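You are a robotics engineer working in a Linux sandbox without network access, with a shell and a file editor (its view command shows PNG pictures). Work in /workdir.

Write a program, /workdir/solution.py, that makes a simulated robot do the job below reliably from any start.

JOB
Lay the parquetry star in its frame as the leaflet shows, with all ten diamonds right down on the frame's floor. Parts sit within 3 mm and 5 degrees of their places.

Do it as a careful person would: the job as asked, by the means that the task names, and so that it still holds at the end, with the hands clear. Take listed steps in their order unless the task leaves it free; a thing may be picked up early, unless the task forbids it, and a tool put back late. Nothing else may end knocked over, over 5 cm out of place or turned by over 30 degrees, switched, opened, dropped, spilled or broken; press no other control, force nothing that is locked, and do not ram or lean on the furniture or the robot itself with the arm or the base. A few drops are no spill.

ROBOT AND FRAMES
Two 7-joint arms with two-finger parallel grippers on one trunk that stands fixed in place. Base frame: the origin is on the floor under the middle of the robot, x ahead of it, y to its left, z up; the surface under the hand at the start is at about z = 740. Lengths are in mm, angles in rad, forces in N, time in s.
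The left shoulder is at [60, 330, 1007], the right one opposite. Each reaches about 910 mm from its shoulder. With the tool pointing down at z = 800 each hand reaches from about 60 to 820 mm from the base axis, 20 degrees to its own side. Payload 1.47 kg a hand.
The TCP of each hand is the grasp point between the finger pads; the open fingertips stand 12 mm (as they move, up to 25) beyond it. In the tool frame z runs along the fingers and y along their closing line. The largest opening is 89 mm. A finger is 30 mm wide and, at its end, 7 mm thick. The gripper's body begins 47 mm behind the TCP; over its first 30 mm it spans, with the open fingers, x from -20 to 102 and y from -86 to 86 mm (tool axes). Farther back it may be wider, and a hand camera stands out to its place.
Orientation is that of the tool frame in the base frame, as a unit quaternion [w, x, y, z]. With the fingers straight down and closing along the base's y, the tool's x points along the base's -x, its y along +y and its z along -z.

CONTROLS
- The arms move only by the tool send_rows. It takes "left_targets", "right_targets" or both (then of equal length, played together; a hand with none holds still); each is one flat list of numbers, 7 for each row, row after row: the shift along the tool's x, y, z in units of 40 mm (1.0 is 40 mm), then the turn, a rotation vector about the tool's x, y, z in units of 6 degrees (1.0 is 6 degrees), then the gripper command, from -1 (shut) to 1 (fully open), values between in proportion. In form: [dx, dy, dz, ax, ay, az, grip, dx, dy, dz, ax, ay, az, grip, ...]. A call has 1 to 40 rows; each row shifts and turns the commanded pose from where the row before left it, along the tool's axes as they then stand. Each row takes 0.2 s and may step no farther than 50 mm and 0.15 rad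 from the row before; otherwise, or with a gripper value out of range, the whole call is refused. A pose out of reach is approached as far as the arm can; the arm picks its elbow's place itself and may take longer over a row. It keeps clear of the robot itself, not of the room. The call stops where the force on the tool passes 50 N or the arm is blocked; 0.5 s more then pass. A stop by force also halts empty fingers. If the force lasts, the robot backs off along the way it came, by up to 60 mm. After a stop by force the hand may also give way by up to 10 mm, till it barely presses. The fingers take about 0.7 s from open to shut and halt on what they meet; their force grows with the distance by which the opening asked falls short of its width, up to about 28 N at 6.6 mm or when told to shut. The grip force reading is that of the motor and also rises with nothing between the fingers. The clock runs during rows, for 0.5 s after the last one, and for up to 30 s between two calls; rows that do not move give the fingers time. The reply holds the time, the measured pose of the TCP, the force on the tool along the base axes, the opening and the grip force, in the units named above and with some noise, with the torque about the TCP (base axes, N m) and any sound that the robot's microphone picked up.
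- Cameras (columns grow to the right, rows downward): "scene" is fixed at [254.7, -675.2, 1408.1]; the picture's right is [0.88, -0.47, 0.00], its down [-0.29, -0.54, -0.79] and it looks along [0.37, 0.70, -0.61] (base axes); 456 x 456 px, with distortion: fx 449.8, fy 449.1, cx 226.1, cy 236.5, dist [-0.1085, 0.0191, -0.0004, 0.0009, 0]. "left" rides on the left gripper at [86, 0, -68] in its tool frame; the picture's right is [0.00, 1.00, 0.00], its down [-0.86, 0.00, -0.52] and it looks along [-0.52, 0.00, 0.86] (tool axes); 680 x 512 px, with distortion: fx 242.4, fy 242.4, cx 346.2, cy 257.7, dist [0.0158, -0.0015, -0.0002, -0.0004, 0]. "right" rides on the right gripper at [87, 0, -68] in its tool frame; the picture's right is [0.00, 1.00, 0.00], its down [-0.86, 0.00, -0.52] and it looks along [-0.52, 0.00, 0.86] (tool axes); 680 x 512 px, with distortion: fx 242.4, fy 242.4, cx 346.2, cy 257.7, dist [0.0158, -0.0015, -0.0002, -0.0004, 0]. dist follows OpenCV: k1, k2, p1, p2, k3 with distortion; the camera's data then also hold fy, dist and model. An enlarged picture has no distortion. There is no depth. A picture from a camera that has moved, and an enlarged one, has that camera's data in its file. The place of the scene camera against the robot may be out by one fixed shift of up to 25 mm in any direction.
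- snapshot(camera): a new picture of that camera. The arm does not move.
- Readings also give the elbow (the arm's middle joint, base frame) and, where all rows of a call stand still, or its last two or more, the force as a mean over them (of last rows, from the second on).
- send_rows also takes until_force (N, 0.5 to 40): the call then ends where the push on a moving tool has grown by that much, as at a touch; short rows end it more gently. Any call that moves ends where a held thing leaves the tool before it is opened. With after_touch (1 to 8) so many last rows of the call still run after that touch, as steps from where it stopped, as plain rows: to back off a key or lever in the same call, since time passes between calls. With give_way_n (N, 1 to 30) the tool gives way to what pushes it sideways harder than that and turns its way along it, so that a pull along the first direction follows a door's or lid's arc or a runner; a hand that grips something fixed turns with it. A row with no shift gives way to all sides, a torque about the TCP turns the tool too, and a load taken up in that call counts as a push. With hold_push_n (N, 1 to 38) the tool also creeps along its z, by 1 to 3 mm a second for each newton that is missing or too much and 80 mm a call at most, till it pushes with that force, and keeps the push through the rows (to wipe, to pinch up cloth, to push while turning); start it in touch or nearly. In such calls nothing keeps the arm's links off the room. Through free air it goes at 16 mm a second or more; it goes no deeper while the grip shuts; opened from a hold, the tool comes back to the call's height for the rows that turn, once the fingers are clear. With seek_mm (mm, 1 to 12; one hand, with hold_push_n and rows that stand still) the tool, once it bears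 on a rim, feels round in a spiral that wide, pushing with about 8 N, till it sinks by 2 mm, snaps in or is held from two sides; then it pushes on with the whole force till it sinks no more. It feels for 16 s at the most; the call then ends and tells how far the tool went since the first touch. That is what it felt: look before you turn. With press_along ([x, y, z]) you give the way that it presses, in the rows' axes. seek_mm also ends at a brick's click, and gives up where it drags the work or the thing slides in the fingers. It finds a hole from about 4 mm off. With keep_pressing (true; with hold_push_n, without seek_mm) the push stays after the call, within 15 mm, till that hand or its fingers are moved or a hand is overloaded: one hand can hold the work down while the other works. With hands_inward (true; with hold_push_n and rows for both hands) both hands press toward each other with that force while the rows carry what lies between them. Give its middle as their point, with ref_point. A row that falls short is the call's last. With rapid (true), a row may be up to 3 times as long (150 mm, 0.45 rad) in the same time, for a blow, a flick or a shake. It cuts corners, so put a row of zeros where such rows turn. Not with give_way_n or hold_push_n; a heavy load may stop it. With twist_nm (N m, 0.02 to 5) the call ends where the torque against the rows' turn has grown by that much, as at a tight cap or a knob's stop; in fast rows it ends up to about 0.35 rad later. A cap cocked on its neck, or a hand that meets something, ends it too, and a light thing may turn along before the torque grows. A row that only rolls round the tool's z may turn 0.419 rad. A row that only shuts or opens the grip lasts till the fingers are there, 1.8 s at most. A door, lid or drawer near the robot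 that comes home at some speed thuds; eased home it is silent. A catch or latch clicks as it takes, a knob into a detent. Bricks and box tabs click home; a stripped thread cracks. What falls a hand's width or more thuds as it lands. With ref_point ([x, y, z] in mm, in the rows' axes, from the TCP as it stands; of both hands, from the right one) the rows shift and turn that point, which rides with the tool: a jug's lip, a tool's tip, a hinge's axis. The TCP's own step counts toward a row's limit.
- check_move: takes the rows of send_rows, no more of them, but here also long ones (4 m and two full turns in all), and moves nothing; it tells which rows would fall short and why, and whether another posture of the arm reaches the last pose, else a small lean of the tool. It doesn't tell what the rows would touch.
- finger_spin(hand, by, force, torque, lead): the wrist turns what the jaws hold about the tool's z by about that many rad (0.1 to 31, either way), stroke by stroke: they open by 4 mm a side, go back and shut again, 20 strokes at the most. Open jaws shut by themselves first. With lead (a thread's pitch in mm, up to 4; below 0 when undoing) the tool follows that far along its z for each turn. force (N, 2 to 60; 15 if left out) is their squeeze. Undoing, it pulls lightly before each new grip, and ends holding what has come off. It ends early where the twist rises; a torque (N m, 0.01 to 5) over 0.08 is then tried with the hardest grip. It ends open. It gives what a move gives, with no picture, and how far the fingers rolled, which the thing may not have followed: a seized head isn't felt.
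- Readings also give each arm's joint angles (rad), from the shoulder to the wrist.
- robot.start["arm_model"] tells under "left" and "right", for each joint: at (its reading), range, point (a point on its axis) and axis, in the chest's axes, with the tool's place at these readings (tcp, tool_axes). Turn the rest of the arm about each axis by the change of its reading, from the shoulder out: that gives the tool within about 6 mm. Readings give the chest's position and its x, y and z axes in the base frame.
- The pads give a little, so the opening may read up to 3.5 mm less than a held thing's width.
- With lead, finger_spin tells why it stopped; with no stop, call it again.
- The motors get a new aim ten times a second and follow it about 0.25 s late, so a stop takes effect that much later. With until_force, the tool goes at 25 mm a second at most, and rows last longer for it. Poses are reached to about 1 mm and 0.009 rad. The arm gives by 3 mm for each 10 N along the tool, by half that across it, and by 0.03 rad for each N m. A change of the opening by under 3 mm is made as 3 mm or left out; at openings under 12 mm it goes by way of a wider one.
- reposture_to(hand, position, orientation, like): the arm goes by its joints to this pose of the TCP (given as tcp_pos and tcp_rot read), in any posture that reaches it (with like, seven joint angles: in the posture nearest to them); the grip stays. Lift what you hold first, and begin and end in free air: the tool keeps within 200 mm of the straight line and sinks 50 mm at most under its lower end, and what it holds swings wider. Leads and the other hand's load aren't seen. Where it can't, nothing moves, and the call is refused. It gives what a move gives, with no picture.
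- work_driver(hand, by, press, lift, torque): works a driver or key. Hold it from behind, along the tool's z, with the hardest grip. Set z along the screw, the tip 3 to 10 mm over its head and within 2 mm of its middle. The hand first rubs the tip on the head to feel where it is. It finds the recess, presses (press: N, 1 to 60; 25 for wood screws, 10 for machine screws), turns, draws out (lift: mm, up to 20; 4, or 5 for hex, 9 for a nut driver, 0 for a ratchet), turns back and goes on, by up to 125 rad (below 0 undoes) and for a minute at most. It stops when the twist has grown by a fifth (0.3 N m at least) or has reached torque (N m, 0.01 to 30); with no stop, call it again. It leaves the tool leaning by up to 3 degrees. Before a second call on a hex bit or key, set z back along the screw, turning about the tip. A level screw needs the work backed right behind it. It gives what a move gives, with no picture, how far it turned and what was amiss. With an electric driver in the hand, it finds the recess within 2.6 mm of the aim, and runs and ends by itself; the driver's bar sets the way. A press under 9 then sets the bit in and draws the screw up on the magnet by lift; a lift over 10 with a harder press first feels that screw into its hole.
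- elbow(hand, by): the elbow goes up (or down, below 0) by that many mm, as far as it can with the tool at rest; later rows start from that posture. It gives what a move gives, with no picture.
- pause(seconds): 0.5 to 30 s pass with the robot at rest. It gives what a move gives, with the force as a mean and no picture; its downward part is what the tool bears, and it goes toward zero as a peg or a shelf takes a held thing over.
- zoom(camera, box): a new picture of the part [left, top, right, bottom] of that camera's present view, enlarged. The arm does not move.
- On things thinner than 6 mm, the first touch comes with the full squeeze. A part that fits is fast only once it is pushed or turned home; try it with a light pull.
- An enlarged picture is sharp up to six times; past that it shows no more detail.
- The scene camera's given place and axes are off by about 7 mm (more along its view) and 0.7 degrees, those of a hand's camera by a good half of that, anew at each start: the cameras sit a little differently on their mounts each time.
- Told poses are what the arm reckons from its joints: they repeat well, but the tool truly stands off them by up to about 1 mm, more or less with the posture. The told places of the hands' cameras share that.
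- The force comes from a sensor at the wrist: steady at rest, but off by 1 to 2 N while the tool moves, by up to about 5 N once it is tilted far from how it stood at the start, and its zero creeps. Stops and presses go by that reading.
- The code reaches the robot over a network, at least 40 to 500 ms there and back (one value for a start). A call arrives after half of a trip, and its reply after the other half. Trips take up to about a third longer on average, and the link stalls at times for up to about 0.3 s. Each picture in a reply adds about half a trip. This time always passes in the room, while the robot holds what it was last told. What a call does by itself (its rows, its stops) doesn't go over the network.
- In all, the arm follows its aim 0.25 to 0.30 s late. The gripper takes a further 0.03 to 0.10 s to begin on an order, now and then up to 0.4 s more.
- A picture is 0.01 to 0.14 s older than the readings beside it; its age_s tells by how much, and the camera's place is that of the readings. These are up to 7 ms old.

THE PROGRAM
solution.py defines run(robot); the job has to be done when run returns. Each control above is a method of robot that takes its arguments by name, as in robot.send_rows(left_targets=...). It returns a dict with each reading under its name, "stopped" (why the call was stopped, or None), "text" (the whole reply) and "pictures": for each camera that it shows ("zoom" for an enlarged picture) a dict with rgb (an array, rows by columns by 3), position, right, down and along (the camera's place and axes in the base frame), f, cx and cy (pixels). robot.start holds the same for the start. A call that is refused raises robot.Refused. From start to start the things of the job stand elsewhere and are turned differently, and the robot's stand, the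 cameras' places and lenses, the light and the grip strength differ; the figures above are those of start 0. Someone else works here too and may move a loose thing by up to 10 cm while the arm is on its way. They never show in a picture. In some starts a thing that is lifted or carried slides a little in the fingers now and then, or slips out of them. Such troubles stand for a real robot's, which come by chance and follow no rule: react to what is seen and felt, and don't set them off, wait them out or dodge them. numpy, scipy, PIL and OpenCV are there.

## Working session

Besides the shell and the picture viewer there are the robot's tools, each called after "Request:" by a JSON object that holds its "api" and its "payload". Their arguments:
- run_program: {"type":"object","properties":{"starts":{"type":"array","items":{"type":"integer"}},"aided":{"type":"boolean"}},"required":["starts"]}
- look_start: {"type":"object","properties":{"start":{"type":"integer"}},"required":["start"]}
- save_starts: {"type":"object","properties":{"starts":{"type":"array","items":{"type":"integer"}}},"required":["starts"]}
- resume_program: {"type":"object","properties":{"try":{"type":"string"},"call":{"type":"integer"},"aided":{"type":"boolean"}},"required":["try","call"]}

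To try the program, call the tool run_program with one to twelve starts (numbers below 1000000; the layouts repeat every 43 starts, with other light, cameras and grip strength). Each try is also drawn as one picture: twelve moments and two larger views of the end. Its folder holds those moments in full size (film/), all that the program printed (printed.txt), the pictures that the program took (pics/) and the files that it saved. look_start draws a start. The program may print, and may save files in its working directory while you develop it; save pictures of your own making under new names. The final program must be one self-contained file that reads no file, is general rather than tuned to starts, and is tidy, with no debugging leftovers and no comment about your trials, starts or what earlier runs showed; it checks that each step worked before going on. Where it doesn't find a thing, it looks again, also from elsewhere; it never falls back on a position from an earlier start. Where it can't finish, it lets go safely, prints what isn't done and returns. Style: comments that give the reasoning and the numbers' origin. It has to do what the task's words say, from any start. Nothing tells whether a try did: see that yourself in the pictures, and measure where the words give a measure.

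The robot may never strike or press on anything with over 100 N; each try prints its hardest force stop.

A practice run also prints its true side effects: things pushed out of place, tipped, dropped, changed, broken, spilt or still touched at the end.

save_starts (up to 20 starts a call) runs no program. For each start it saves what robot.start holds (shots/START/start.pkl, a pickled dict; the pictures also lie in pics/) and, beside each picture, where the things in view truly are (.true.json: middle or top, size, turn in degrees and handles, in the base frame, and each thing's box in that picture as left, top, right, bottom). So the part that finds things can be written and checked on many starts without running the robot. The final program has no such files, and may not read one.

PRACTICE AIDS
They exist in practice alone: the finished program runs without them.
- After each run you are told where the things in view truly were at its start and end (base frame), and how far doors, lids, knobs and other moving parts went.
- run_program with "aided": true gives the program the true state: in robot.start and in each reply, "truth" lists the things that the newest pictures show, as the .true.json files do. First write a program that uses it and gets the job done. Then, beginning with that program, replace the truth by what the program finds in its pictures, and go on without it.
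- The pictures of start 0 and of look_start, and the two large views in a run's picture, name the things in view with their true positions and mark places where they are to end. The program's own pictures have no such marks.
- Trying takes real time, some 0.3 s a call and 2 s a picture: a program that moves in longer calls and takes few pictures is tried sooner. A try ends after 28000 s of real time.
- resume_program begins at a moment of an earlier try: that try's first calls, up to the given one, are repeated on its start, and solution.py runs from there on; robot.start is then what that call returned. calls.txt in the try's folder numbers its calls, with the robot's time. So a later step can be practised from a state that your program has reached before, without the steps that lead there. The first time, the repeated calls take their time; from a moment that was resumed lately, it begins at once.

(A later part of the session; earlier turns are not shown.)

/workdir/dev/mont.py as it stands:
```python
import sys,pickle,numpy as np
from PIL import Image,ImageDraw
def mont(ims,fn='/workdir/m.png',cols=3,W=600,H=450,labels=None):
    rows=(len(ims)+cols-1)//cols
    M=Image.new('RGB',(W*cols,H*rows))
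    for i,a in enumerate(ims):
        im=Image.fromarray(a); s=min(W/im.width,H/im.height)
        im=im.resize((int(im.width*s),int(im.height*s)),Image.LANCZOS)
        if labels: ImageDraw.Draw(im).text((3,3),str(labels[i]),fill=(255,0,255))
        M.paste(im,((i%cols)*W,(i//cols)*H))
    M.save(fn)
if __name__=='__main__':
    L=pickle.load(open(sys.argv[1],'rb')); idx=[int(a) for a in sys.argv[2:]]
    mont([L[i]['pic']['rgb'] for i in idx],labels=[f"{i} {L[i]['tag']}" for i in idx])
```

```bash
cd /workdir && sed -n 1,380p src/e_job.py
```

```text
# --------------------------------------------------------------------------------------------------------- job

HIGH = TABLE + 215      # the hands start above this level, clear of all that stands on the table
HOVER = 32.0            # height over its place at which a diamond is measured: 12 mm over its neighbours

# How far the fingertips reach down a diamond's sides.  The laid ones stand 10 mm over the rim: with 9 mm the fingers
# stay above the rim, and with 6.5 mm a diamond is 3 mm inside the rim before they come down to its neighbours' tops.
LAY_DEPTHS = (9.0, 6.5)
FETCH_DEPTHS = (14.0, 9.0, 6.0)

# grasp is the tool's pose on the piece; the fingers close to width, and reach by depth past the face whose normal is out.
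Grip = namedtuple('Grip', 'cost hand piece q opening grasp width depth out')


def grasp_pose(kind, face, pad, lean, depth):
    """The tool's pose on a diamond when it comes from one face and a pad lies flat on another."""
    out, across = kind.normals[face], kind.normals[pad]
    R = np.c_[np.cross(out, across), across, -out] @ turn([0, lean, 0])
    return pose((kind.levels[face] - depth) * out - tip_length(2 * kind.levels[pad]) * R[:, 2], R)


def release_pose(kind, grasp):
    """How a held diamond is put on the table, over the origin.  One that stood on edge is held by its flat faces; it
    is let go at a slant of 45 degrees and falls flat, as a slim one rights itself only from less than 34."""
    R = turn(45 * np.cross(kind.normals[np.argmin(kind.normals @ grasp[:3, 2])], UP))
    return pose([0, 0, TABLE - (kind.corners @ R[2]).min()], R)


def raised(q, by):
    return np.r_[q[:2], q[2] + by, q[3:]]


def way_between(A, B):
    """The shift and turn, as a change of q, that take a diamond from A to B; it looks the same after half a turn."""
    return np.r_[(B - A)[:2, 3], 0, wrap(bearing(B[:, 0]) - bearing(A[:, 0]), 180), 0, 0]


class Job:
    def __init__(self, robot):
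        self.hands = [Hand(robot, 'left'), Hand(robot, 'right')]
        self.hand = self.hands[0]       # the one at work; the other rests
        self.frame = None
        self.laid = {}                  # for the number of each filled place, its diamond as last seen
        self.loose = []                 # the other diamonds, where last seen
        self.last_seen = None           # where a missing diamond is looked for first
        self.grid = self.bare = self.free = self.room = None    # maps of the table
        # What went on since the star last grew, so that what failed is not simply repeated.
        self.setbacks, self.tried, self.coaxed = 0, [], Counter()

    def place(self, number):
        return Piece(PLACES[number].kind, self.frame @ PLACES[number].T)

    def known(self, without=None):
        return [piece for piece in list(self.laid.values()) + self.loose if piece is not without]

    def relief(self, without=None):
        return Relief(self.frame, self.known(without))

    def forget(self, piece):
        self.loose = [p for p in self.loose if p is not piece]
        self.laid = {number: p for number, p in self.laid.items() if p is not piece}
        self.last_seen = piece.T[:2, 3]

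    def missing(self, *kinds):
        return sum(max(5 - sum(piece.kind is kind for piece in self.known()), 0) for kind in kinds)

    def is_near(self, piece, number, distance, angle):
        way = way_between(piece.T, self.place(number).T)
        return piece.kind is PLACES[number].kind and norm(way[:2]) < distance and abs(way[3]) < angle

    # ---- getting about

    def use(self, hand):
        if hand is not self.hand:
            self.park()
            self.hand = hand

    def park(self):
        self.hand.move(self.hand.up_to(self.hand.aim, self.hand.rest[2]), self.hand.rest)

    def can_follow(self, hand, *path):
        self.use(hand)
        return hand.reaches(*path)

    def elbow_room(self, q, gap):
        """How far the gripper at q is from the furniture, that is from all that was not seen to be free table."""
        points = apply(tool_pose(q), gripper_points(gap))
        return self.room[self.grid.index(points[points[:, 2] < HIGH])].min(initial=100.0)

    def fits(self, q, gap, relief):
        """Whether the gripper at q keeps 2 mm from the known things, and clear of the furniture."""
        points = apply(tool_pose(q), gripper_points(gap))
        around = points[:, None] + [[2, 2, 0], [2, -2, 0], [-2, 2, 0], [-2, -2, 0]]
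        return (relief.under(around) < around[..., 2] - 1).all() and self.elbow_room(q, gap) > 2

    def travel(self, q, step=45.0):
        """Takes the working hand to q by the simplest way that clears the furniture; else it goes over the top."""
        hand, start = self.hand, self.hand.aim
        level, via = max(start[2], q[2]), self.frame[:2, 3] - [60, 0]
        rise, fall = hand.up_to(start, level), hand.up_to(q, level)
        ways = [[q], [rise, fall, q], [np.r_[via, level, start[3:]], np.r_[via, level, q[3:]], fall, q]]
        gap = hand.gap if hand.held else hand.opening
        room = max(min(8.0, self.elbow_room(start, gap), self.elbow_room(q, gap)) - 2, 1)
        stretch = min(4.0, hand.stretch(start), hand.stretch(q)) - 1
        for way in ways:
            poses = np.concatenate([np.linspace(a, b, 20)[1:] for a, b in zip([start] + way, way)])
            if all(self.elbow_room(p, gap) >= room and hand.stretch(p) > stretch and hand.wrist(p) > 5 for p in poses):
                trace('way', len(way), min(hand.stretch(p) for p in poses), min(hand.wrist(p) for p in poses))
                return hand.move(*way, step=step)
        trace('way', 'top')
        hand.move(*(hand.up_to(p, max(level, hand.rest[2])) for p in (start, q)), q, step=step)

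    # ---- getting to know the scene

    def find_frame(self):
        for x, y in ((450, 100), (550, 300), (330, 60)):
            for hand in self.hands:
                self.use(hand)
                hand.opening = WIDE
                hand.move(hand.at_height(1060), [x, y * hand.side, 1060, 10 * hand.side, 0, 0])
                # The upper part of the view holds no dark fingers, which would make the camera wash out the rest.
                for part in ([120, 0, 560, 330], None):
                    frame = spot_frame(hand.look(part=part))
                    if frame is not None:
                        return frame
        raise Trouble('the frame was not found')

    def calibrate(self, hand):
        """Finds the hand's true height by a touch on the frame's floor, and its camera's true mounting from three
        views of the frame.  The first hand's idea of the frame's place becomes that of both."""
        self.use(hand)
        middle = self.frame[:2, 3]
        near = middle + 40 * heading(bearing(hand.shoulder[:2] - middle))
        tip, hand.opening = tip_length(0), 0.0
        hand.move([*near, hand.aim[2], 30 * hand.side, 0, 0], [*near, RIM + 30 + tip, 30 * hand.side, 0, 0])
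        hand.feel(FLOOR + 6 + tip, 5.0, 5.0)
        if not hand.feel(FLOOR - 10 + tip):
            raise Trouble('no floor was felt in the frame')
        hand.shift_axes([0, 0, hand.q[2] - tip - FLOOR])
        hand.move(hand.at_height(RIM + 70))
        hand.opening = WIDE
        views = []
        for yaw, z, back in ((140, 900, 0), (80, 845, 10), (20, 930, 70)):
            yaw = (yaw + 7 * self.setbacks) * hand.side
            hand.move([*(near - back * heading(yaw)), z, yaw, 0, 0])
            views.append(hand.look(apply(self.frame, FRAME.corners * 1.05)))

        def model(x):
            frame = nudge(self.frame, [x[6], x[7], 0, 0, 0, x[8]])
            return [(nudge(view.told, x[:6]), frame) for view in views]

        # The spreads are the task's errors of a hand camera, and those of the frame's first sighting.
        fit = fit_edges(views, model, frame_edges, [4, 4, 7, 0.4, 0.4, 0.4, 15, 15, 2], (12, 8, 4, 2, 1, 0.5, 0.4))
        trace('cal', fit.x, fit.share)
        if fit.share < 0.7:
            raise Trouble('the %s camera could not be calibrated' % hand.name)
        frame = model(fit.x)[0][1]
        if any(other.calibrated for other in self.hands):
            hand.shift_axes(frame[:3, 3] - self.frame[:3, 3])
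        else:
            self.frame, self.grid = frame, Relief(frame, []).grid
            self.bare = np.abs(apply(inv(frame), self.grid.points(RIM))[..., :2]).max(2) < MAT_HALF + 4
            self.free, self.room = self.bare.copy(), np.zeros(self.grid.shape)
        hand.mount, hand.calibrated = fit.x[:6], True

    def frame_in(self, view, pieces):
        """The frame as this very picture shows it, which takes out the errors of the arm's present posture; they
        are about 1 mm.  Three sides are enough to fix it.  None if it is not there."""
        fit = fit_pose([view], self.frame, frame_edges, [1.5, 1.5, 0.7, 0.15, 0.15, 0.7], (2.2, 1, 0.5, 0.4),
                       [(kind, T, 1.5) for kind, T in pieces])
        trace('frame', (inv(self.frame) @ fit.x)[:3, 3], bearing(fit.x[:, 0]), fit.share, fit.sides)
        return flat(*fit.x[:2, 3], RIM, bearing(fit.x[:, 0])) if fit.share > 0.6 and fit.sides >= 3 else None

    def look_down(self, middle, half, z, yaw=15.0):
        """A picture of the table within half of middle, by the nearer hand, from the height z."""
        if abs(middle[1]) > 130:
            self.use(self.hands[int(middle[1] < 0)])
        hand = self.hand
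        # The fingers hide what lies more than 40 degrees ahead of the camera, which is 86 mm behind the TCP.
        q = np.r_[middle, z, 0, 0, 0]
        q[3] = bearing(middle - hand.shoulder[:2]) + yaw * hand.side
        q[:2] -= (0.3 * (z - TABLE) - 45) * heading(q[3])
        while hand.stretch(q) < 15:
            q[:2] += 10 * heading(bearing(hand.shoulder[:2] - q[:2]))
        hand.opening = WIDE
        self.travel(q)
        return hand.look([[*(middle + np.multiply(half, [a, b])), TABLE] for a in (-1, 1) for b in (-1, 1)])

    def pick_out(self, search, seeds, fallen=True):
        """Brings the loose diamonds up to date with what a search sees over the seeds."""
        self.loose = [p for p in self.loose if norm(seeds - p.T[:2, 3], axis=1).min(initial=np.inf) > 5
                      or not search.views[0].shows(apply(p.T, p.kind.corners)).all()
                      or search.confirm(p.kind, p.T, self.known(p))[0]]
        for turns, kind in product((LYING, FALLEN) if fallen else (LYING,), (BROAD, SLIM)):
            if self.missing(kind):
                self.loose += search.find(kind, self.known(), seeds, turns)[:self.missing(kind)]
        trace('loose', [(p.kind.name, np.round(p.T[:3, 3]), round(tilt_of(p.T))) for p in self.loose])

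    def take_in(self, view, fallen=True):
        """Brings the diamonds round the frame and the map of the free table up to date with a picture."""
        search, cells = Search([view], self.frame), self.grid.points(TABLE)
        self.bare |= bare_table(view, search.clues[0].tones, self.grid)
        # A diamond is an island in the bare table, or is on the mat; the furniture's clutter is not searched.
        ground = cv2.morphologyEx(self.bare.astype(np.uint8), cv2.MORPH_CLOSE, disc(25)) > 0
        seeds = Grid(view.eye, (420, 420), 3.5).xy.reshape(-1, 2)
        self.pick_out(search, seeds[ground[self.grid.index(seeds)] & (norm(seeds - self.frame[:2, 3], axis=1) > 115)], fallen)
        self.free |= self.bare
        for kind, T in self.loose:
            # The table under and just behind a diamond, with the sharp part of its shadow, is no furniture.
            near = np.abs(self.grid.xy - T[:2, 3]).max(2) < 90
            self.free[near] |= kind.hides(apply(inv(T), view.eye), apply(inv(T), cells[near]), 5.0)
        furniture = cv2.morphologyEx((~self.free).astype(np.uint8), cv2.MORPH_OPEN, disc(6))
        self.room = ndimage.distance_transform_edt(furniture == 0) * self.grid.cell

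    def survey_side(self, side, shift=0.0):
        self.use(self.hands[side < 0])
        middle = self.frame[:2, 3] + [-40, side * (230 + shift)]
        self.take_in(self.look_down(middle, (260, 230), 1060, 15 + shift / 4 + 12 * (self.setbacks % 3)), bool(shift))

    def prepare(self):
        """Does what is still left of getting to know the scene."""
        if not any(hand.calibrated for hand in self.hands):
            for hand in self.hands:
                hand.go_home()
            self.frame = self.find_frame()
        for hand in sorted(self.hands, key=lambda hand: hand is not self.hand):
            if not hand.calibrated:
                self.calibrate(hand)
                self.survey_side(hand.side)

    def seek(self):
        """Looks for missing diamonds: where one was last seen, over the frame, on both sides, then from elsewhere."""
        middle, yaw = self.frame[:2, 3], 15 + 35 * (self.setbacks % 3)
        looks = [lambda: self.take_in(self.look_down(self.last_seen, (170, 170), 960, yaw)),
                 lambda: self.inspect(25), lambda: self.survey_side(1), lambda: self.survey_side(-1),
                 lambda: self.take_in(self.look_down(middle - [230, 0], (200, 280), 1060)),
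                 lambda: self.survey_side(1, 120), lambda: self.survey_side(-1, 120), lambda: self.inspect(50)]
        for look in looks[self.last_seen is None:]:
            if not self.missing(BROAD, SLIM):
                break
            look()

    def look_at_star(self, yaw):
        """A picture of the frame, with its camera put where the frame shows it to be."""
        view = self.look_down(self.frame[:2, 3], (135, 135), 915, yaw)
        frame = self.frame_in(view, self.known())
        if frame is None:
            moved = spot_frame(self.look_down(self.frame[:2, 3], (250, 250), 1000))
            self.frame = self.frame if moved is None else moved
            raise Trouble('the frame is not where it was')
        view.T = self.frame @ inv(frame) @ view.T
        return view

    def inspect(self, turned=0.0):
        """Looks at the star, from another side after each setback.  A place counts as filled only while its diamond
        is seen to lie in it.  Where something is amiss, a second view tells heights and tilts."""
        yaw = 25 + (turned + 25 * self.setbacks) % 75
        views = [self.look_at_star(yaw)]
        if not self.missing(BROAD, SLIM) and not self.check_laid(Search(views, self.frame)):
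            return
        search = Search(views + [self.look_at_star(yaw + 110)], self.frame)
        seeds = Grid(self.frame[:2, 3], (130, 130), 3.0).xy.reshape(-1, 2)
        # A fallen diamond is found first, as it may hide laid ones.
        self.pick_out(search, seeds)
        for piece in self.check_laid(search):
            self.forget(piece)
            self.pick_out(search, seeds)

    def check_laid(self, search):
        """Notes where the laid diamonds lie now, and gives those that are not in their places."""
        gone = []
        for number, piece in list(self.laid.items()):
            kind, T = self.place(number)
            others = occluders(self.frame, self.known(piece))
            if any(view.shows(apply(T, kind.section(2, THICK / 2)), others).mean() < 0.6 for view in search.views):
                continue
            fit = fit_pose(search.views, T, kind.edges, [3, 3, 0.2, 0.1, 0.1, 4], (2.5, 1.2, 0.6), others)
            colour = search.coloured(kind, fit.x, others)
            trace('inspect', number, (inv(T) @ fit.x)[:2, 3], way_between(T, fit.x)[3], fit.share, colour)
            if fit.share > 0.7 and colour > 0.5:
                self.laid[number] = Piece(kind, fit.x)
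            else:
                gone.append(piece)
        return gone

    # ---- planning

    def failures(self, q):
        return sum(norm(q[:2] - other[:2]) < 15 and norm(q[3:] - other[3:]) < 15 for other in self.tried)

    def grips(self, piece, leans, depths, relief):
        """The ways to take a piece.  Deep grips, upright tools, room for the fingers and an arm well within its reach
        are best."""
        (kind, T), found = piece, []
        top = kind.upper_part(T)
        if (relief.under(top) > top[:, 2] + 2 * CORE).any():
            return found
        faces = [(face, pad) for face, pad in product(range(6), repeat=2)
                 if (face < 4) != (pad < 4) and kind.normals[face] @ T[2, :3] > 0.6]
        for hand, (face, pad), lean, depth in product(self.hands, faces, leans, depths):
            width, reach = 2 * kind.levels[pad], depth - min(abs(lean), 8) / 8
            grasp = grasp_pose(kind, face, pad, lean, reach)
            q = hand.angles_for(T @ grasp)
            if q is None or hand.stretch(raised(q, 80)) < 3 or self.failures(q) > 1:
                continue
            # Set down at a slant, a deep or leaning grip on its flat faces would bring the lower finger on the table.
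            if face < 4 and (depth > 9 or abs(lean) > 12):
                continue
            for extra, cost in ((16, 0), (8, 10)):
                if self.fits(q, width + extra, relief):
                    cost += (norm(q[4:]) + 100 / depth - 100 / depths[0] + 3 * (hand is not self.hand) + 20 * (face < 4)
                             + max(20 - hand.stretch(q), 0) / 4 + max(15 - self.elbow_room(q, width + extra), 0) / 2
                             + 8 * self.failures(q))
                    found.append(Grip(cost, hand, piece, q, width + extra, grasp, width, reach, kind.normals[face]))
                    break
        return sorted(found, key=lambda grip: grip.cost)

    def release_height(self, kind, T, grasp, relief):
        """How far over its pose T a diamond has to be let go for the opening fingers to clear its neighbours."""
        tips = np.concatenate([gripper_points(kind.width + extra)[:28] for extra in (2, 10)])
        tips = apply(T @ grasp, np.c_[tips[:, :2], np.full(len(tips), tip_length(kind.width))])
        return max((relief.under(tips) + 0.7 - tips[:, 2]).max(), 0.0)

    def lay_plans(self, piece, number, relief):
        """The ways to bring a piece to its place in one grip, as (cost, grip, q at the place)."""
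        plans = []
        for grip, half_turn in product(self.grips(piece, (0, 4, -4, 8, -8), LAY_DEPTHS, relief), (0, 180)):
            T = nudge(self.place(number).T, [0, 0, 0, 0, 0, half_turn])
            q = grip.hand.angles_for(T @ grip.grasp)
            if q is not None and self.elbow_room(q, piece.kind.width + 10) > 2:
                height = self.release_height(piece.kind, T, grip.grasp, relief)
                if height < RIM - FLOOR - 1.2:
                    plans.append((grip.cost + max(25 - grip.hand.stretch(q), 0) / 3 + abs(grip.hand.wrist(q) - 100) / 60
                                  + abs(q[3] - grip.q[3]) / 60 + height / 2, grip, q))
        return plans

    def parking_place(self, kind, grasp, number):
        """A pose on the free table at which the working hand can set a diamond down; if possible, one from which
        it can then go to the place of that number in one grip."""
        hand, relief = self.hand, self.relief()
        taken = ndimage.distance_transform_edt(relief.height <= TABLE) * self.grid.cell
        spots = Grid(self.frame[:2, 3], (280, 280), 35.0).xy.reshape(-1, 2)
        spots = spots[(taken[self.grid.index(spots)] > 62) & (self.room[self.grid.index(spots)] > 60)]
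        found, release = [], release_pose(kind, grasp)
        for spot in sorted(spots, key=lambda spot: norm(spot - self.frame[:2, 3] + [190, 0])):
            for yaw in sorted(range(0, 360, 30), key=lambda yaw: abs(wrap(yaw + bearing(-grasp[:2, 0]) - hand.aim[3]))):
                T, lying = flat(*spot, 0, yaw) @ release, Piece(kind, flat(*spot, TABLE + THICK / 2, yaw))
                q = hand.angles_for(T @ grasp)
                if q is None or not self.fits(q, hand.gap + 8, relief):
                    continue
                found.append((T, q))
                if number is None or any(plan[0] < 20 for plan in self.lay_plans(lying, number, relief)):
                    if hand.reaches(raised(q, 60), q):
                        return T, q
                    found.pop()
            if len(found) > 30:
                break
        if not found:
            raise Trouble('there is no room to set a diamond down')
        return found[0]

    def presses(self, piece, relief):
        """The ways to set the shut fingertips on a piece, over its middle, as (cost, hand, q), best first.  They
        measure 30 by 14 mm, so along a slim diamond they touch nothing else."""
        (kind, T), found = piece, []
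        top = T[:3, 3] + UP / (kind.normals @ T[2, :3] / kind.levels).max()
        for hand, angle, lean in product(self.hands, range(0, 360, 30), (0, 10, -10, 20, -20)):
            R = tool_pose([0, 0, 0, bearing(T[:, 0]) + angle, lean, 0])[:3, :3]
            # A leaning fingertip bears on one edge, 15 mm from its middle; that edge goes to the middle.
            q = hand.angles_for(pose(top - R @ [-15 * np.sign(lean), 0, tip_length(0)], R))
            if q is not None and self.fits(raised(q, 3), 0, relief):
                found.append((abs(lean) + max(12 - self.elbow_room(q, 0), 0) + 15 * (kind is SLIM and angle % 180 > 0)
                              + max(12 - hand.stretch(raised(q, 45)), 0) + 8 * self.failures(q)
                              + (abs(q[3] - hand.aim[3]) / 60 if hand is self.hand else 12), hand, q))
        return sorted(found, key=lambda press: press[0])

    def slide_path(self, piece, hand, q, relief):
        """The shortest path, in steps of 10 mm, along which a fingertip at q can draw a hemmed-in diamond to where it
        can be gripped, as shifts (x, y); or None.  It cannot climb even the mat's edge."""
```

```bash
cd /workdir && sed -n 381,760p src/e_job.py; cat src/z_debug.py
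```

```text
        kind, T = piece
        foot = apply(T, kind.section(-2, -THICK / 2, 9))
        paths, queue, handy = {(0, 0): []}, [(0, 0)], set()
        for last in queue:
            ground = np.maximum(relief.under(foot[:, :2] + last), foot[:, 2])
            for step in sorted(product((-10, 0, 10), repeat=2), key=norm):
                shift = (last[0] + step[0], last[1] + step[1])
                end = q + np.r_[shift, 3, 0, 0, 0]
                if (shift in paths or norm(shift) > 170 or (relief.under(foot[:, :2] + shift) > ground + 1).any()
                        or hand.angles_for(tool_pose(end)) is None or not self.fits(end, 0, relief)):
                    continue
                paths[shift] = paths[last] + [shift]
                queue.append(shift)
                # It may lag behind the fingertip, so it goes one step farther than needed.
                if self.grips(Piece(kind, pose([*shift, 0]) @ T), (0, 10, -10), (9.0,), relief):
                    if last in handy:
                        return paths[shift]
                    handy.add(shift)
        return None

    # ---- handling

    def look_again(self, piece, q):
        """Looks at a piece from just over q, as somebody may have moved it.  Gives it as it lies now."""
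        self.tried.append(q)
        self.travel(raised(q, 75))
        view = self.hand.look(apply(piece.T, piece.kind.corners * [1.5, 2, 1]))
        self.forget(piece)
        merit, seen = Search([view], self.frame).confirm(piece.kind, piece.T, self.known(), 0.3 + 0.1 * piece.kind.slope(piece.T),
                                                         (8, 4, 2, 1, 0.5))
        if not merit:
            raise Trouble('a %s diamond is not where it was seen' % piece.kind.name)
        if tilt_of(seen.T) > 2:
            return seen
        # Lying flat, it rests on a level known by touch, which is surer than its size in the picture.
        levels = self.relief().under(apply(seen.T, piece.kind.section(3, 0))) + THICK / 2
        level = min(levels, key=lambda level: abs(level - seen.T[2, 3]))
        return Piece(piece.kind, flat(*seen.T[:2, 3], level if abs(level - seen.T[2, 3]) < 2.5 else seen.T[2, 3],
                                      bearing(seen.T[:, 0])))

    def pick(self, grip):
        hand = grip.hand
        self.use(hand)
        hand.opening = grip.opening
        kind, T = self.look_again(grip.piece, grip.q)
        q = tool_angles(T @ grip.grasp, hand.aim[3])
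        # The fingertips stop 8 mm over its top, and go the rest of the way under a force limit.
        hand.move(q + np.r_[(grip.depth + 8) * T[:3, :3] @ grip.out, 0, 0, 0])
        if hand.send([q, q], 2.0, until_force=4.0):
            raise Trouble('the fingers met something on their way down')
        if abs(hand.q[2] - q[2]) > 0.6:
            hand.move(raised(q, q[2] - hand.q[2]))
        hand.grip(0.0)
        trace('gripped', hand.gap, hand.q - q, grip.depth)
        if abs(hand.gap - grip.width) > 2.5:
            hand.grip(grip.opening)
            raise Trouble('the fingers did not close on the sides of the diamond')
        # The pads have centred and squared it; along and across their faces it is where it lay.
        lying = inv(hand.T) @ T
        hand.held = Piece(kind, pose([lying[0, 3], 0, lying[2, 3]], inv(grip.grasp)[:3, :3]))
        hand.move(raised(hand.aim, max(self.relief().height.max() + 12 - apply(T, kind.corners)[:, 2].min(), 12)), step=12.0)
        T = hand.T @ hand.held.T
        if grip.width == THICK and upside_down(hand.look(apply(T, kind.corners)), kind, T):
            hand.held = Piece(kind, nudge(hand.held.T, [0, 0, 0, 180, 0, 0]))

    def set_down(self, number=None):
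        """Puts the held diamond on the free table."""
        hand, (kind, in_hand) = self.hand, self.hand.held
        T, q = self.parking_place(kind, inv(in_hand), number)
        self.travel(np.r_[q[:2], max(hand.aim[2], q[2] + 40), q[3:]], step=25.0)
        if not hand.feel(q[2] + 8, 4.0, 4.0):
            hand.feel(q[2] - 6)
        trace('set_down', hand.q - q)
        if hand.q[2] > q[2] + 15:
            self.room[norm(self.grid.xy - T[:2, 3], axis=2) < 70] = 10
            raise Trouble('something lies where the diamond was to be set down')
        self.last_seen = T[:2, 3] = (hand.T @ in_hand)[:2, 3]
        self.let_go()
        if tilt_of(T) < 2:
            self.loose.append(Piece(kind, T))

    def let_go(self):
        """Opens by 4 mm a side and draws the fingers straight out."""
        hand = self.hand
        hand.held = None
        hand.grip(hand.gap + 8)
        clear = hand.aim - np.r_[18 * hand.T[:3, 2], 0, 0, 0]
        hand.move(clear, raised(clear, 30), step=12.0)

    def measure_held(self, view):
        """Measures how the diamond sits in the fingers; tells whether it is still fit to be laid."""
        hand, (kind, in_hand) = self.hand, self.hand.held
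        # Where the pads cover the top's chamfer, its edge would seem to lie farther in.
        end = tip_length(hand.gap)
        depth = end - in_hand[2, 3] + THICK / 2
        pads = [(box(-16, 16, *sorted((s * (hand.gap / 2 - 3), s * (hand.gap / 2 + 3))), end - depth - 3, end), hand.T, 0.0)
                for s in (1, -1)]
        camera, tip = view.T, pose([0, 0, end - depth / 2])

        def moved(x):
            return nudge(tip, x) @ inv(tip) @ in_hand

        def fitted(start, spread):
            fit = fit_edges([view], lambda x: [(camera, hand.T @ moved(start + x))], kind.edges, spread,
                            (4, 2, 1, 0.5, 0.4), pads)
            trace('held', start + fit.x, fit.share, fit.sides)
            return fit._replace(x=start + fit.x)

        # One picture tells a slide between the pads only to about 0.7 mm and 2 degrees.  So the diamond is taken to
        # sit as it was gripped, or to have sunk straight down, unless the picture clearly says otherwise.
        free = fitted(np.zeros(6), [4, 2, 4, 0.5, 8, 1])
        if free.share > 0.75 and abs(free.x[4]) < 3.5:
            sunk = abs(free.x[2]) > 1.5
            firm = fitted(free.x * [sunk, 0, sunk, 0, 0, 0], [3, 2, 1.5 if sunk else 0.4, 0.2, 0.3, 1])
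            if firm.share > 0.75:
                hand.held = Piece(kind, moved(firm.x))
                return depth - firm.x[2] > 2
        if free.share > 0.75:
            hand.held = Piece(kind, moved(free.x))
        return False

    def way_in(self, number):
        """The direction, in the frame's axes, in which the diamond of this place bears on its laid neighbours."""
        kind, T = PLACES[number]
        normals = kind.normals[:4] @ T[:3, :3].T
        beside = apply(T, (kind.corners[:4] + np.roll(kind.corners[:4], -1, 0)) * [0.5, 0.5, 0]) + 3 * normals
        way = sum((normals[PLACES[n].kind.outside_by(apply(inv(PLACES[n].T), beside)) < 0].sum(0) for n in self.laid),
                  np.zeros(3))
        return way / max(norm(way), 1e-6)

    def lay(self, number, q):
        """Lowers the held diamond into its place and lets go."""
        hand, kind = self.hand, self.hand.held.kind
        way = self.way_in(number)
        across = np.cross(UP, way) if way.any() else PLACES[number].T[:3, 1]
        self.travel(raised(q, max(HOVER, hand.aim[2] - q[2])), step=25.0)
        for shift in ((0.3, 0), (1.0, 0), (0.5, 0.9), (0.5, -0.9), (-0.4, 0)):
            view = hand.look(part=[166, 125, 526, 396])
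            if not self.measure_held(view):
                raise Trouble('the diamond has slid in the fingers')
            carried = Piece(kind, hand.T @ hand.held.T)
            frame = self.frame_in(view, self.known() + [carried])
            if frame is None:
                raise Trouble('the frame is not where it was')
            T = frame @ PLACES[number].T
            if T[:3, 0] @ carried.T[:3, 0] < 0:
                T = nudge(T, [0, 0, 0, 0, 0, 180])
            q = tool_angles(T @ inv(hand.held.T), hand.aim[3])
            height = self.release_height(kind, T, inv(hand.held.T), self.relief())

            def over(inward, sideways, up):
                return q + np.r_[frame[:3, :3] @ (inward * way + sideways * across) + up * UP, 0, 0, 0]

            # It comes down 3 mm away from its neighbours to just over the rim, and then moves up to them: that
            # squares them up, and its sharp foot cannot catch on their tops.
            hand.move(over(-3, 0, THICK + 4), step=10.0)
            if not hand.feel(q[2] + RIM - FLOOR + 3, 3.0, 2.0):
                hand.settle(over(*shift, RIM - FLOOR + 3))
                trace('settled', hand.q - over(*shift, RIM - FLOOR + 3), hand.force)
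                touched = hand.feel(q[2] + (height or -1.0), 2.5, 0.8)
                trace('down', number, touched, hand.q - q, height, hand.force)
                if hand.q[2] - q[2] < max(height + 1.2, 3.0) or not touched:
                    return self.let_go()
            trace('caught', hand.q - q)
            hand.move(over(-1, 0, HOVER), step=12.0)
        raise Trouble('the diamond does not go into its place')

    def press(self, piece, number):
        """Brings a diamond that lies in or nearly in its place home with the shut fingers, and checks by the height
        of their touch that it is down."""
        self.forget(piece)
        place = self.place(number)
        for cost, hand, q in self.presses(piece, self.relief())[:6]:
            if self.can_follow(hand, raised(q, 45), q):
                break
        else:
            raise Trouble('no fingertip gets at the %s diamond in the frame' % piece.kind.name)
        level = q[2] + TOPS - apply(tool_pose(q), gripper_points(0))[:, 2].min()
        way = way_between(piece.T, place.T)[:2]
        if not self.is_near(piece, number, np.inf, 2.0):
            # A fingertip cannot turn it, but drawn 1 mm farther, against its neighbours, it is squared up by them.
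            way += (self.frame[:3, :3] @ self.way_in(number))[:2]
        hand.opening = 0.0
        self.travel(raised(q, 45), step=25.0)
        hand.move(raised(q, 16), step=10.0)
        for radius in (1.5, 2.5, None):
            touched = hand.feel(level - 5, 3.0 if way.any() else 5.0)
            left = hand.q[2] - level
            trace('press', number, touched, way, left)
            if not touched or radius is None or (left < 1.5 and not way.any()):
                break
            # One that is caught on an edge is also worked round a little, till it drops in.
            hand.drag([way] + [way + radius * heading(a) for a in range(0, 360, 30) if left >= 1.5] + [way], 1.0)
            way = np.zeros(2)
            hand.move(raised(hand.aim, 6))
        hand.move(raised(hand.aim, 45), step=15.0)
        if not touched or abs(left) > 1.5:
            raise Trouble('the %s diamond is not down on the floor of the frame' % piece.kind.name)
        self.laid[number] = place
        self.inspect()

    def shove(self, piece, number):
        """Pushes a diamond that has landed on the rim in from outside, by its foot, as a push on its top would tip
        it into the hollow and wedge it.  Tells whether there was a way to."""
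        kind, T = self.place(number)
        out = heading(bearing(T[:2, 3] - self.frame[:2, 3]))
        foot, home = (apply(at, kind.corners[4:])[:, :2] for at in (piece.T, T))
        if piece.T[2, 3] < T[2, 3] + 2 or (foot - home).mean(0) @ out < 1.5:
            return False
        # The narrow side of the fingertips lies 15 mm from their middle.  It starts 5 mm off and ends 1 mm in.
        corner = foot[np.argmax(foot @ out)]
        way = np.r_[((home @ out).max() - corner @ out - 6) * out, 0, 0, 0, 0]
        for hand, half_turn in product(sorted(self.hands, key=lambda hand: hand is not self.hand), (0, 180)):
            q = hand.angles_for(tool_pose([*(corner + 20 * out), RIM + 2 + tip_length(0), bearing(out) + half_turn, 0, 0]))
            if q is None or not self.fits(q, 0, self.relief(piece)) or not self.can_follow(hand, raised(q, 60), q, q + way):
                continue
            self.forget(piece)
            hand.opening = 0.0
            self.travel(raised(q, 60), step=25.0)
            hand.move(raised(q, 32), step=15.0)
            if not hand.feel(q[2], 3.0, 3.0):
                stopped = hand.send([q + way] * 2, 0.8, until_force=4.0)
                trace('shoved', stopped, way[:2], hand.q - q - way, hand.force)
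            hand.move(hand.aim + np.r_[4 * out, 0, 0, 0, 0], raised(q, 60), step=10.0)
            self.inspect()
            return True
        return False

    def coax(self, piece, number):
        trace('coax', number, piece.T[:3, 3], tilt_of(piece.T), way_between(piece.T, self.place(number).T)[[0, 1, 3]])
        self.coaxed[number] += 1
        if not self.shove(piece, number):
            self.press(piece, number)

    def slide(self, piece, q, path):
        """Draws a diamond over the table under the shut fingers."""
        hand = self.hand
        hand.opening = 0.0
        q = q + np.r_[self.look_again(piece, q).T[:2, 3] - piece.T[:2, 3], 0, 0, 0, 0]
        hand.move(raised(q, 16), step=12.0)
        if hand.feel(q[2] - 4):
            hand.drag(path, 4.0)
        hand.move(raised(hand.aim, 45), step=15.0)
        self.last_seen = hand.q[:2]

    # ---- choosing what to do

    def try_to_lay(self, pieces, number):
        plans = [plan for piece in pieces if piece.kind is PLACES[number].kind and tilt_of(piece.T) < 2
                 for plan in self.lay_plans(piece, number, self.relief(piece))]
        for cost, grip, q in sorted(plans, key=lambda plan: plan[0])[:8]:
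            if self.can_follow(grip.hand, raised(grip.q, 75), grip.q, raised(q, HOVER), q):
                trace('lay', number, grip.hand.name, cost, grip.q, q)
                self.pick(grip)
                self.lay(number, q)
                self.press(self.place(number), number)
                return True
        return False

    def try_to_fetch(self, pieces, number, depths):
        """Brings one of the pieces to a handier spot on the table, with the tool leaning if need be."""
        grips = [grip for piece in pieces
                 for grip in self.grips(piece, (0, 6, -6, 12, -12, 18, -18, 24, -24), depths, self.relief(piece))]
        for grip in sorted(grips, key=lambda grip: grip.cost)[:12]:
            if self.can_follow(grip.hand, raised(grip.q, 75), grip.q):
                trace('fetch', number, grip.hand.name, grip.cost, grip.q, tilt_of(grip.piece.T))
                self.pick(grip)
                self.set_down(number if grip.piece.kind is PLACES[number].kind else None)
                return True
        return False

    def try_to_slide(self, pieces):
        for piece in pieces:
            relief = self.relief(piece)
            for cost, hand, q in self.presses(piece, relief)[:6]:
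                path = self.slide_path(piece, hand, q, relief)
                if path and self.can_follow(hand, raised(q, 75), q, q + np.r_[path[-1], 0, 0, 0, 0]):
                    trace('slide', hand.name, cost, q, path)
                    self.slide(piece, q, path)
                    return True
        return False

    def try_to_coax(self, pieces, numbers, distance, angle, attempts):
        for piece, number in product(pieces, numbers):
            if self.is_near(piece, number, distance, angle) and self.coaxed[number] < attempts:
                self.coax(piece, number)
                return True
        return False

    def advance(self):
        """Does the next thing towards the finished star; tells whether there was any."""
        strays = [p for p in self.loose
                  if FRAME.outside_by(apply(inv(self.frame), apply(p.T, p.kind.section(3, 0))) * [1, 1, 0]).min() < 1e-6]
        # Laid diamonds are kept within 60 % of the 3 mm and 5 degrees allowed; the rest covers the measuring.
        for number, piece in self.laid.items():
            if not strays and not self.is_near(piece, number, 1.8, 3.0) and self.coaxed[number] < 4:
                if self.coaxed[number] % 2 and not self.is_near(piece, number, np.inf, 3.0):
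                    self.coaxed[number] += 1
                    if self.try_to_lay([piece], number):
                        return True
                self.coax(piece, number)
                return True
        empty = [number for number in range(10) if number not in self.laid]
        if not empty:
            return False
        number, kind = empty[0], PLACES[empty[0]].kind
        pieces = strays or [piece for piece in self.loose if piece.kind is kind]
        if (self.try_to_coax([p for p in strays if p.T[2, 3] < FLOOR + THICK / 2 + 2], [number], 8, 4, 2)
                or (len(strays) < 2 and self.try_to_lay(pieces, number))
                or self.try_to_fetch(pieces, number, FETCH_DEPTHS)
                or self.try_to_coax(strays, empty, 20, 30, 5)
                or self.try_to_fetch(pieces, number, (4.0,))
                or self.try_to_slide(pieces)):
            return True
        for piece in pieces:
            self.forget(piece)
        self.tried, self.coaxed = [], Counter()
        raise Trouble('no %s diamond can be taken' % kind.name)

    def recover(self):
        """Gets the working hand up and empty from whatever went wrong, and looks at the star if it was near."""
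        hand = self.hand
        if hand.q[2] < TOPS + 120:
            self.last_seen = hand.q[:2]
        if hand.q[2] < TOPS + 50:
            hand.move(hand.at_height(TOPS + 55), step=12.0)
        if hand.held:
            self.set_down()
        if hand.calibrated and self.last_seen is not None and norm(self.last_seen - self.frame[:2, 3]) < 150:
            self.inspect()

    def work(self, refused):
        """Goes on until the star is done, or has not grown through 15 setbacks."""
        upset, most = False, 0
        for _ in range(150):
            try:
                if upset:
                    self.recover()
                upset = False
                self.prepare()
                self.seek()
                if not self.advance():
                    return
            except (Trouble, refused) as trouble:
                print('Trying again:', trouble)
                upset, self.setbacks = True, self.setbacks + 1
                if self.setbacks >= 15:
                    return
            if len(self.laid) > most:
                most, self.setbacks, self.tried, self.coaxed = len(self.laid), 0, [], Counter()

    def leave(self, refused):
        """Puts down what is still held, takes the hands away, and says how the job stands."""
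        for _ in range(3):
            try:
                if self.hand.held:
                    self.set_down()
                self.park()
                break
            except (Trouble, refused) as trouble:
                print('While leaving:', trouble)
        undone = [number + 1 for number in range(10) if number not in self.laid or not self.is_near(self.laid[number], number, 3, 5)]
        print('Not done: no diamond lies true in places %s.' % undone if undone else 'The star is laid.')


def run(robot):
    job = Job(robot)
    NOTE['job'] = job
    job.work(robot.Refused)
    job.leave(robot.Refused)


# ---- practice only
import pickle as _pk, sys as _sys, traceback as _tb, time as _time
LOG = []; NOTE = {}; TR = []
INJECT = 0.0; MODES = ['near', 'near', 'low', 'far', 'far', 'tumble']
def _f(v):
    if isinstance(v, (float, np.floating)): return '%.2f' % v
    if isinstance(v, np.ndarray): return '[' + ' '.join('%.1f' % x for x in v.ravel()) + ']'
    if isinstance(v, (list, tuple)): return '(' + ' '.join(_f(x) for x in v) + ')'
    return str(v)
def trace(*a): TR.append('c%d p%d ' % (NOTE.get('calls', 0), len(LOG) - 1) + ' '.join(_f(v) for v in a))
_look = Hand.look
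_vinit = View.__init__
def _vi(self, picture, *a):
    _vinit(self, picture, *a); self._pic = picture
View.__init__ = _vi
def _lk(self, *a, **k):
    v = _look(self, *a, **k); p = dict(v._pic)
    p['rgb'] = cv2.imencode('.png', np.asarray(p['rgb']))[1]
    f = _sys._getframe(1); tag = f.f_code.co_name
    if tag == 'look_down': tag = _sys._getframe(2).f_code.co_name.replace('look_at_star', 'inspect')
    j = NOTE.get('job')
    LOG.append(dict(h=self.name, tag=tag, pic=p, offset=self.offset.copy(), mount=self.mount.copy(), T=self.T.copy(), q=self.q.copy(), gap=self.gap,
                    frame=j.frame, laid={n: p.T for n, p in j.laid.items()}, loose=[(k.name, T) for k, T in j.loose],
                    held=self.held and (self.held.kind.name, self.held.T), truth=NOTE.get('truth')))
    return v
Hand.look = _lk
class _Spy:
    def __init__(s, r): s._r = r; s.start = r.start; s.Refused = r.Refused
    def __getattr__(s, n):
        def call(**k):
            NOTE['calls'] = NOTE.get('calls', 0) + 1
            r = getattr(s._r, n)(**k)
            if r.get('truth'): NOTE['truth'] = r['truth']
            NOTE['text'] = r['text']
            if r.get('stopped') and ('until_force' not in k or 'left the' in r['stopped']): trace('STOPPED', r['stopped'])
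            if n == 'check_move' and 'fall short' in r['text']: trace('SHORT', r['text'][:200])
            if n == 'send_rows' and ('short' in r['text'] or 'reach' in r['text']): trace('TEXT', r['text'][:300].replace('\n', ' '))
            return r
        return call
_print = print
def print(*a):
    trace('PRINT', *a); _print(*a)
_lay = Job.lay
def _lay_inject(self, number, q):
    """Rehearses the recovery: opens the fingers at a random spot over the frame."""
    rng, hand = NOTE['rng'], self.hand
    if number not in NOTE['done'] and rng.random() < INJECT:
        NOTE['done'].add(number)
        mode = rng.choice(MODES)
        off, yaw, z = {'near': (rng.normal(0, 2, 2), rng.normal(0, 1.5), HOVER), 'low': (-rng.uniform(1, 3) * (self.frame[:3, :3] @ self.way_in(number))[:2] + rng.normal(0, .5, 2), 0, rng.uniform(22, 28)),
                       'tumble': (heading(rng.uniform(90, 270)) * rng.uniform(40, 130), rng.normal(0, 15), HOVER + 15),
                       'far': (heading(rng.uniform(90, 270)) * rng.uniform(5, 70), rng.normal(0, 15), HOVER)}[mode]
        p = q + np.r_[off, z, yaw, 0, (mode == 'tumble') * rng.choice([-42, 42])]
        if hand.angles_for(tool_pose(p)) is not None:
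            self.travel(np.r_[p[:2], max(hand.aim[2], q[2] + HOVER), p[3:]], step=25.0); hand.move(p)
            trace('INJECT', number, mode, off, yaw, z)
            held, hand.held = hand.held, None
            hand.grip(held.kind.width + 6); hand.move(raised(hand.aim, 25)); hand.held = held; hand.grip(0.0)
    NOTE['done'].add(number)
    return _lay(self, number, q)
Job.lay = _lay_inject
_run = run
def run(robot):
    t0 = _time.process_time()
    NOTE.update(rng=np.random.default_rng(int(sum(np.asarray(p['rgb']).sum() for p in robot.start['pictures'].values()))), done=set())
    try:
        _run(_Spy(robot))
    except Exception:
        print(_tb.format_exc())
    j = NOTE.pop('job'); NOTE.update(frame=j.frame, free=j.free, bare=j.bare)
    trace('cpu', _time.process_time() - t0)
    open('trace.txt', 'w').write('\n'.join(TR) + '\n')
    _pk.dump((LOG, NOTE), open('log.pkl', 'wb'))
```

```bash
cd /workdir && head -20 runs/023_start21/trace.txt; cat dev/lg.py; python dev/lg.py 023_start21 0 1 2 3
```

```text
c14 p3 cal [2.5 8.5 3.1 0.9 -0.5 0.1 6.2 -0.2 -0.3] 0.53
c14 p3 PRINT Trying again: the left camera could not be calibrated
c28 p7 cal [3.2 10.2 2.1 1.4 -0.3 -0.2 4.8 -0.4 -0.4] 0.49
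c28 p7 PRINT Trying again: the left camera could not be calibrated
c42 p11 cal [1.7 4.0 -0.7 1.0 0.2 0.2 1.1 -4.0 0.2] 0.41
c42 p11 PRINT Trying again: the left camera could not be calibrated
c56 p15 cal [3.5 -4.1 2.4 -0.2 -0.3 0.0 0.4 -5.4 -0.1] 0.59
c56 p15 PRINT Trying again: the left camera could not be calibrated
c70 p19 cal [4.0 -3.3 2.9 -0.1 -0.1 -0.0 -0.0 -5.2 -0.0] 0.58
c70 p19 PRINT Trying again: the left camera could not be calibrated
c84 p23 cal [6.3 -3.6 3.6 -0.2 -0.2 0.1 -0.6 -5.2 -0.1] 0.57
c84 p23 PRINT Trying again: the left camera could not be calibrated
c98 p27 cal [6.6 -2.4 3.8 -0.1 -0.1 0.2 -0.2 -5.2 -0.1] 0.58
c98 p27 PRINT Trying again: the left camera could not be calibrated
c113 p31 cal [8.6 -2.0 4.1 -0.2 -0.2 0.4 0.0 -5.5 -0.4] 0.59
c113 p31 PRINT Trying again: the left camera could not be calibrated
c127 p35 cal [7.1 3.7 2.5 0.7 0.1 0.2 1.2 -6.1 0.1] 0.55
c127 p35 PRINT Trying again: the left camera could not be calibrated
c141 p39 cal [5.0 7.0 1.6 1.2 0.7 0.2 2.1 -6.6 0.4] 0.52
c141 p39 PRINT Trying again: the left camera could not be calibrated
import sys,pickle,cv2,numpy as np
sys.path[:0]=['/workdir','/workdir/dev']
import solution as S
from mont import mont
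np.set_printoptions(precision=2,suppress=True,linewidth=200)
def load(run):
    L,N=pickle.load(open(f'/workdir/runs/{run}/log.pkl','rb'))
    for l in L: l['pic']['rgb']=cv2.imdecode(l['pic']['rgb'],1)
    return L,N
def view(l):
    return S.View(l['pic'],l['offset'],l['mount'],[(p,l['T'],1.) for p in S.gripper_parts(l['gap'])])
if __name__=='__main__':
    L,N=load(sys.argv[1])
    if len(sys.argv)==2:
        print(' '.join(f"{i}:{l['h'][0]}:{l['tag']}" for i,l in enumerate(L)))
    else:
        idx=[int(a) for a in sys.argv[2:]]; n=len(idx); c=min(n,3 if n>4 else 2)
        mont([L[i]['pic']['rgb'] for i in idx],cols=c,W=500 if n>4 else 680,H=377 if n>4 else 513,labels=[f"{i} {L[i]['tag']}" for i in idx])
```

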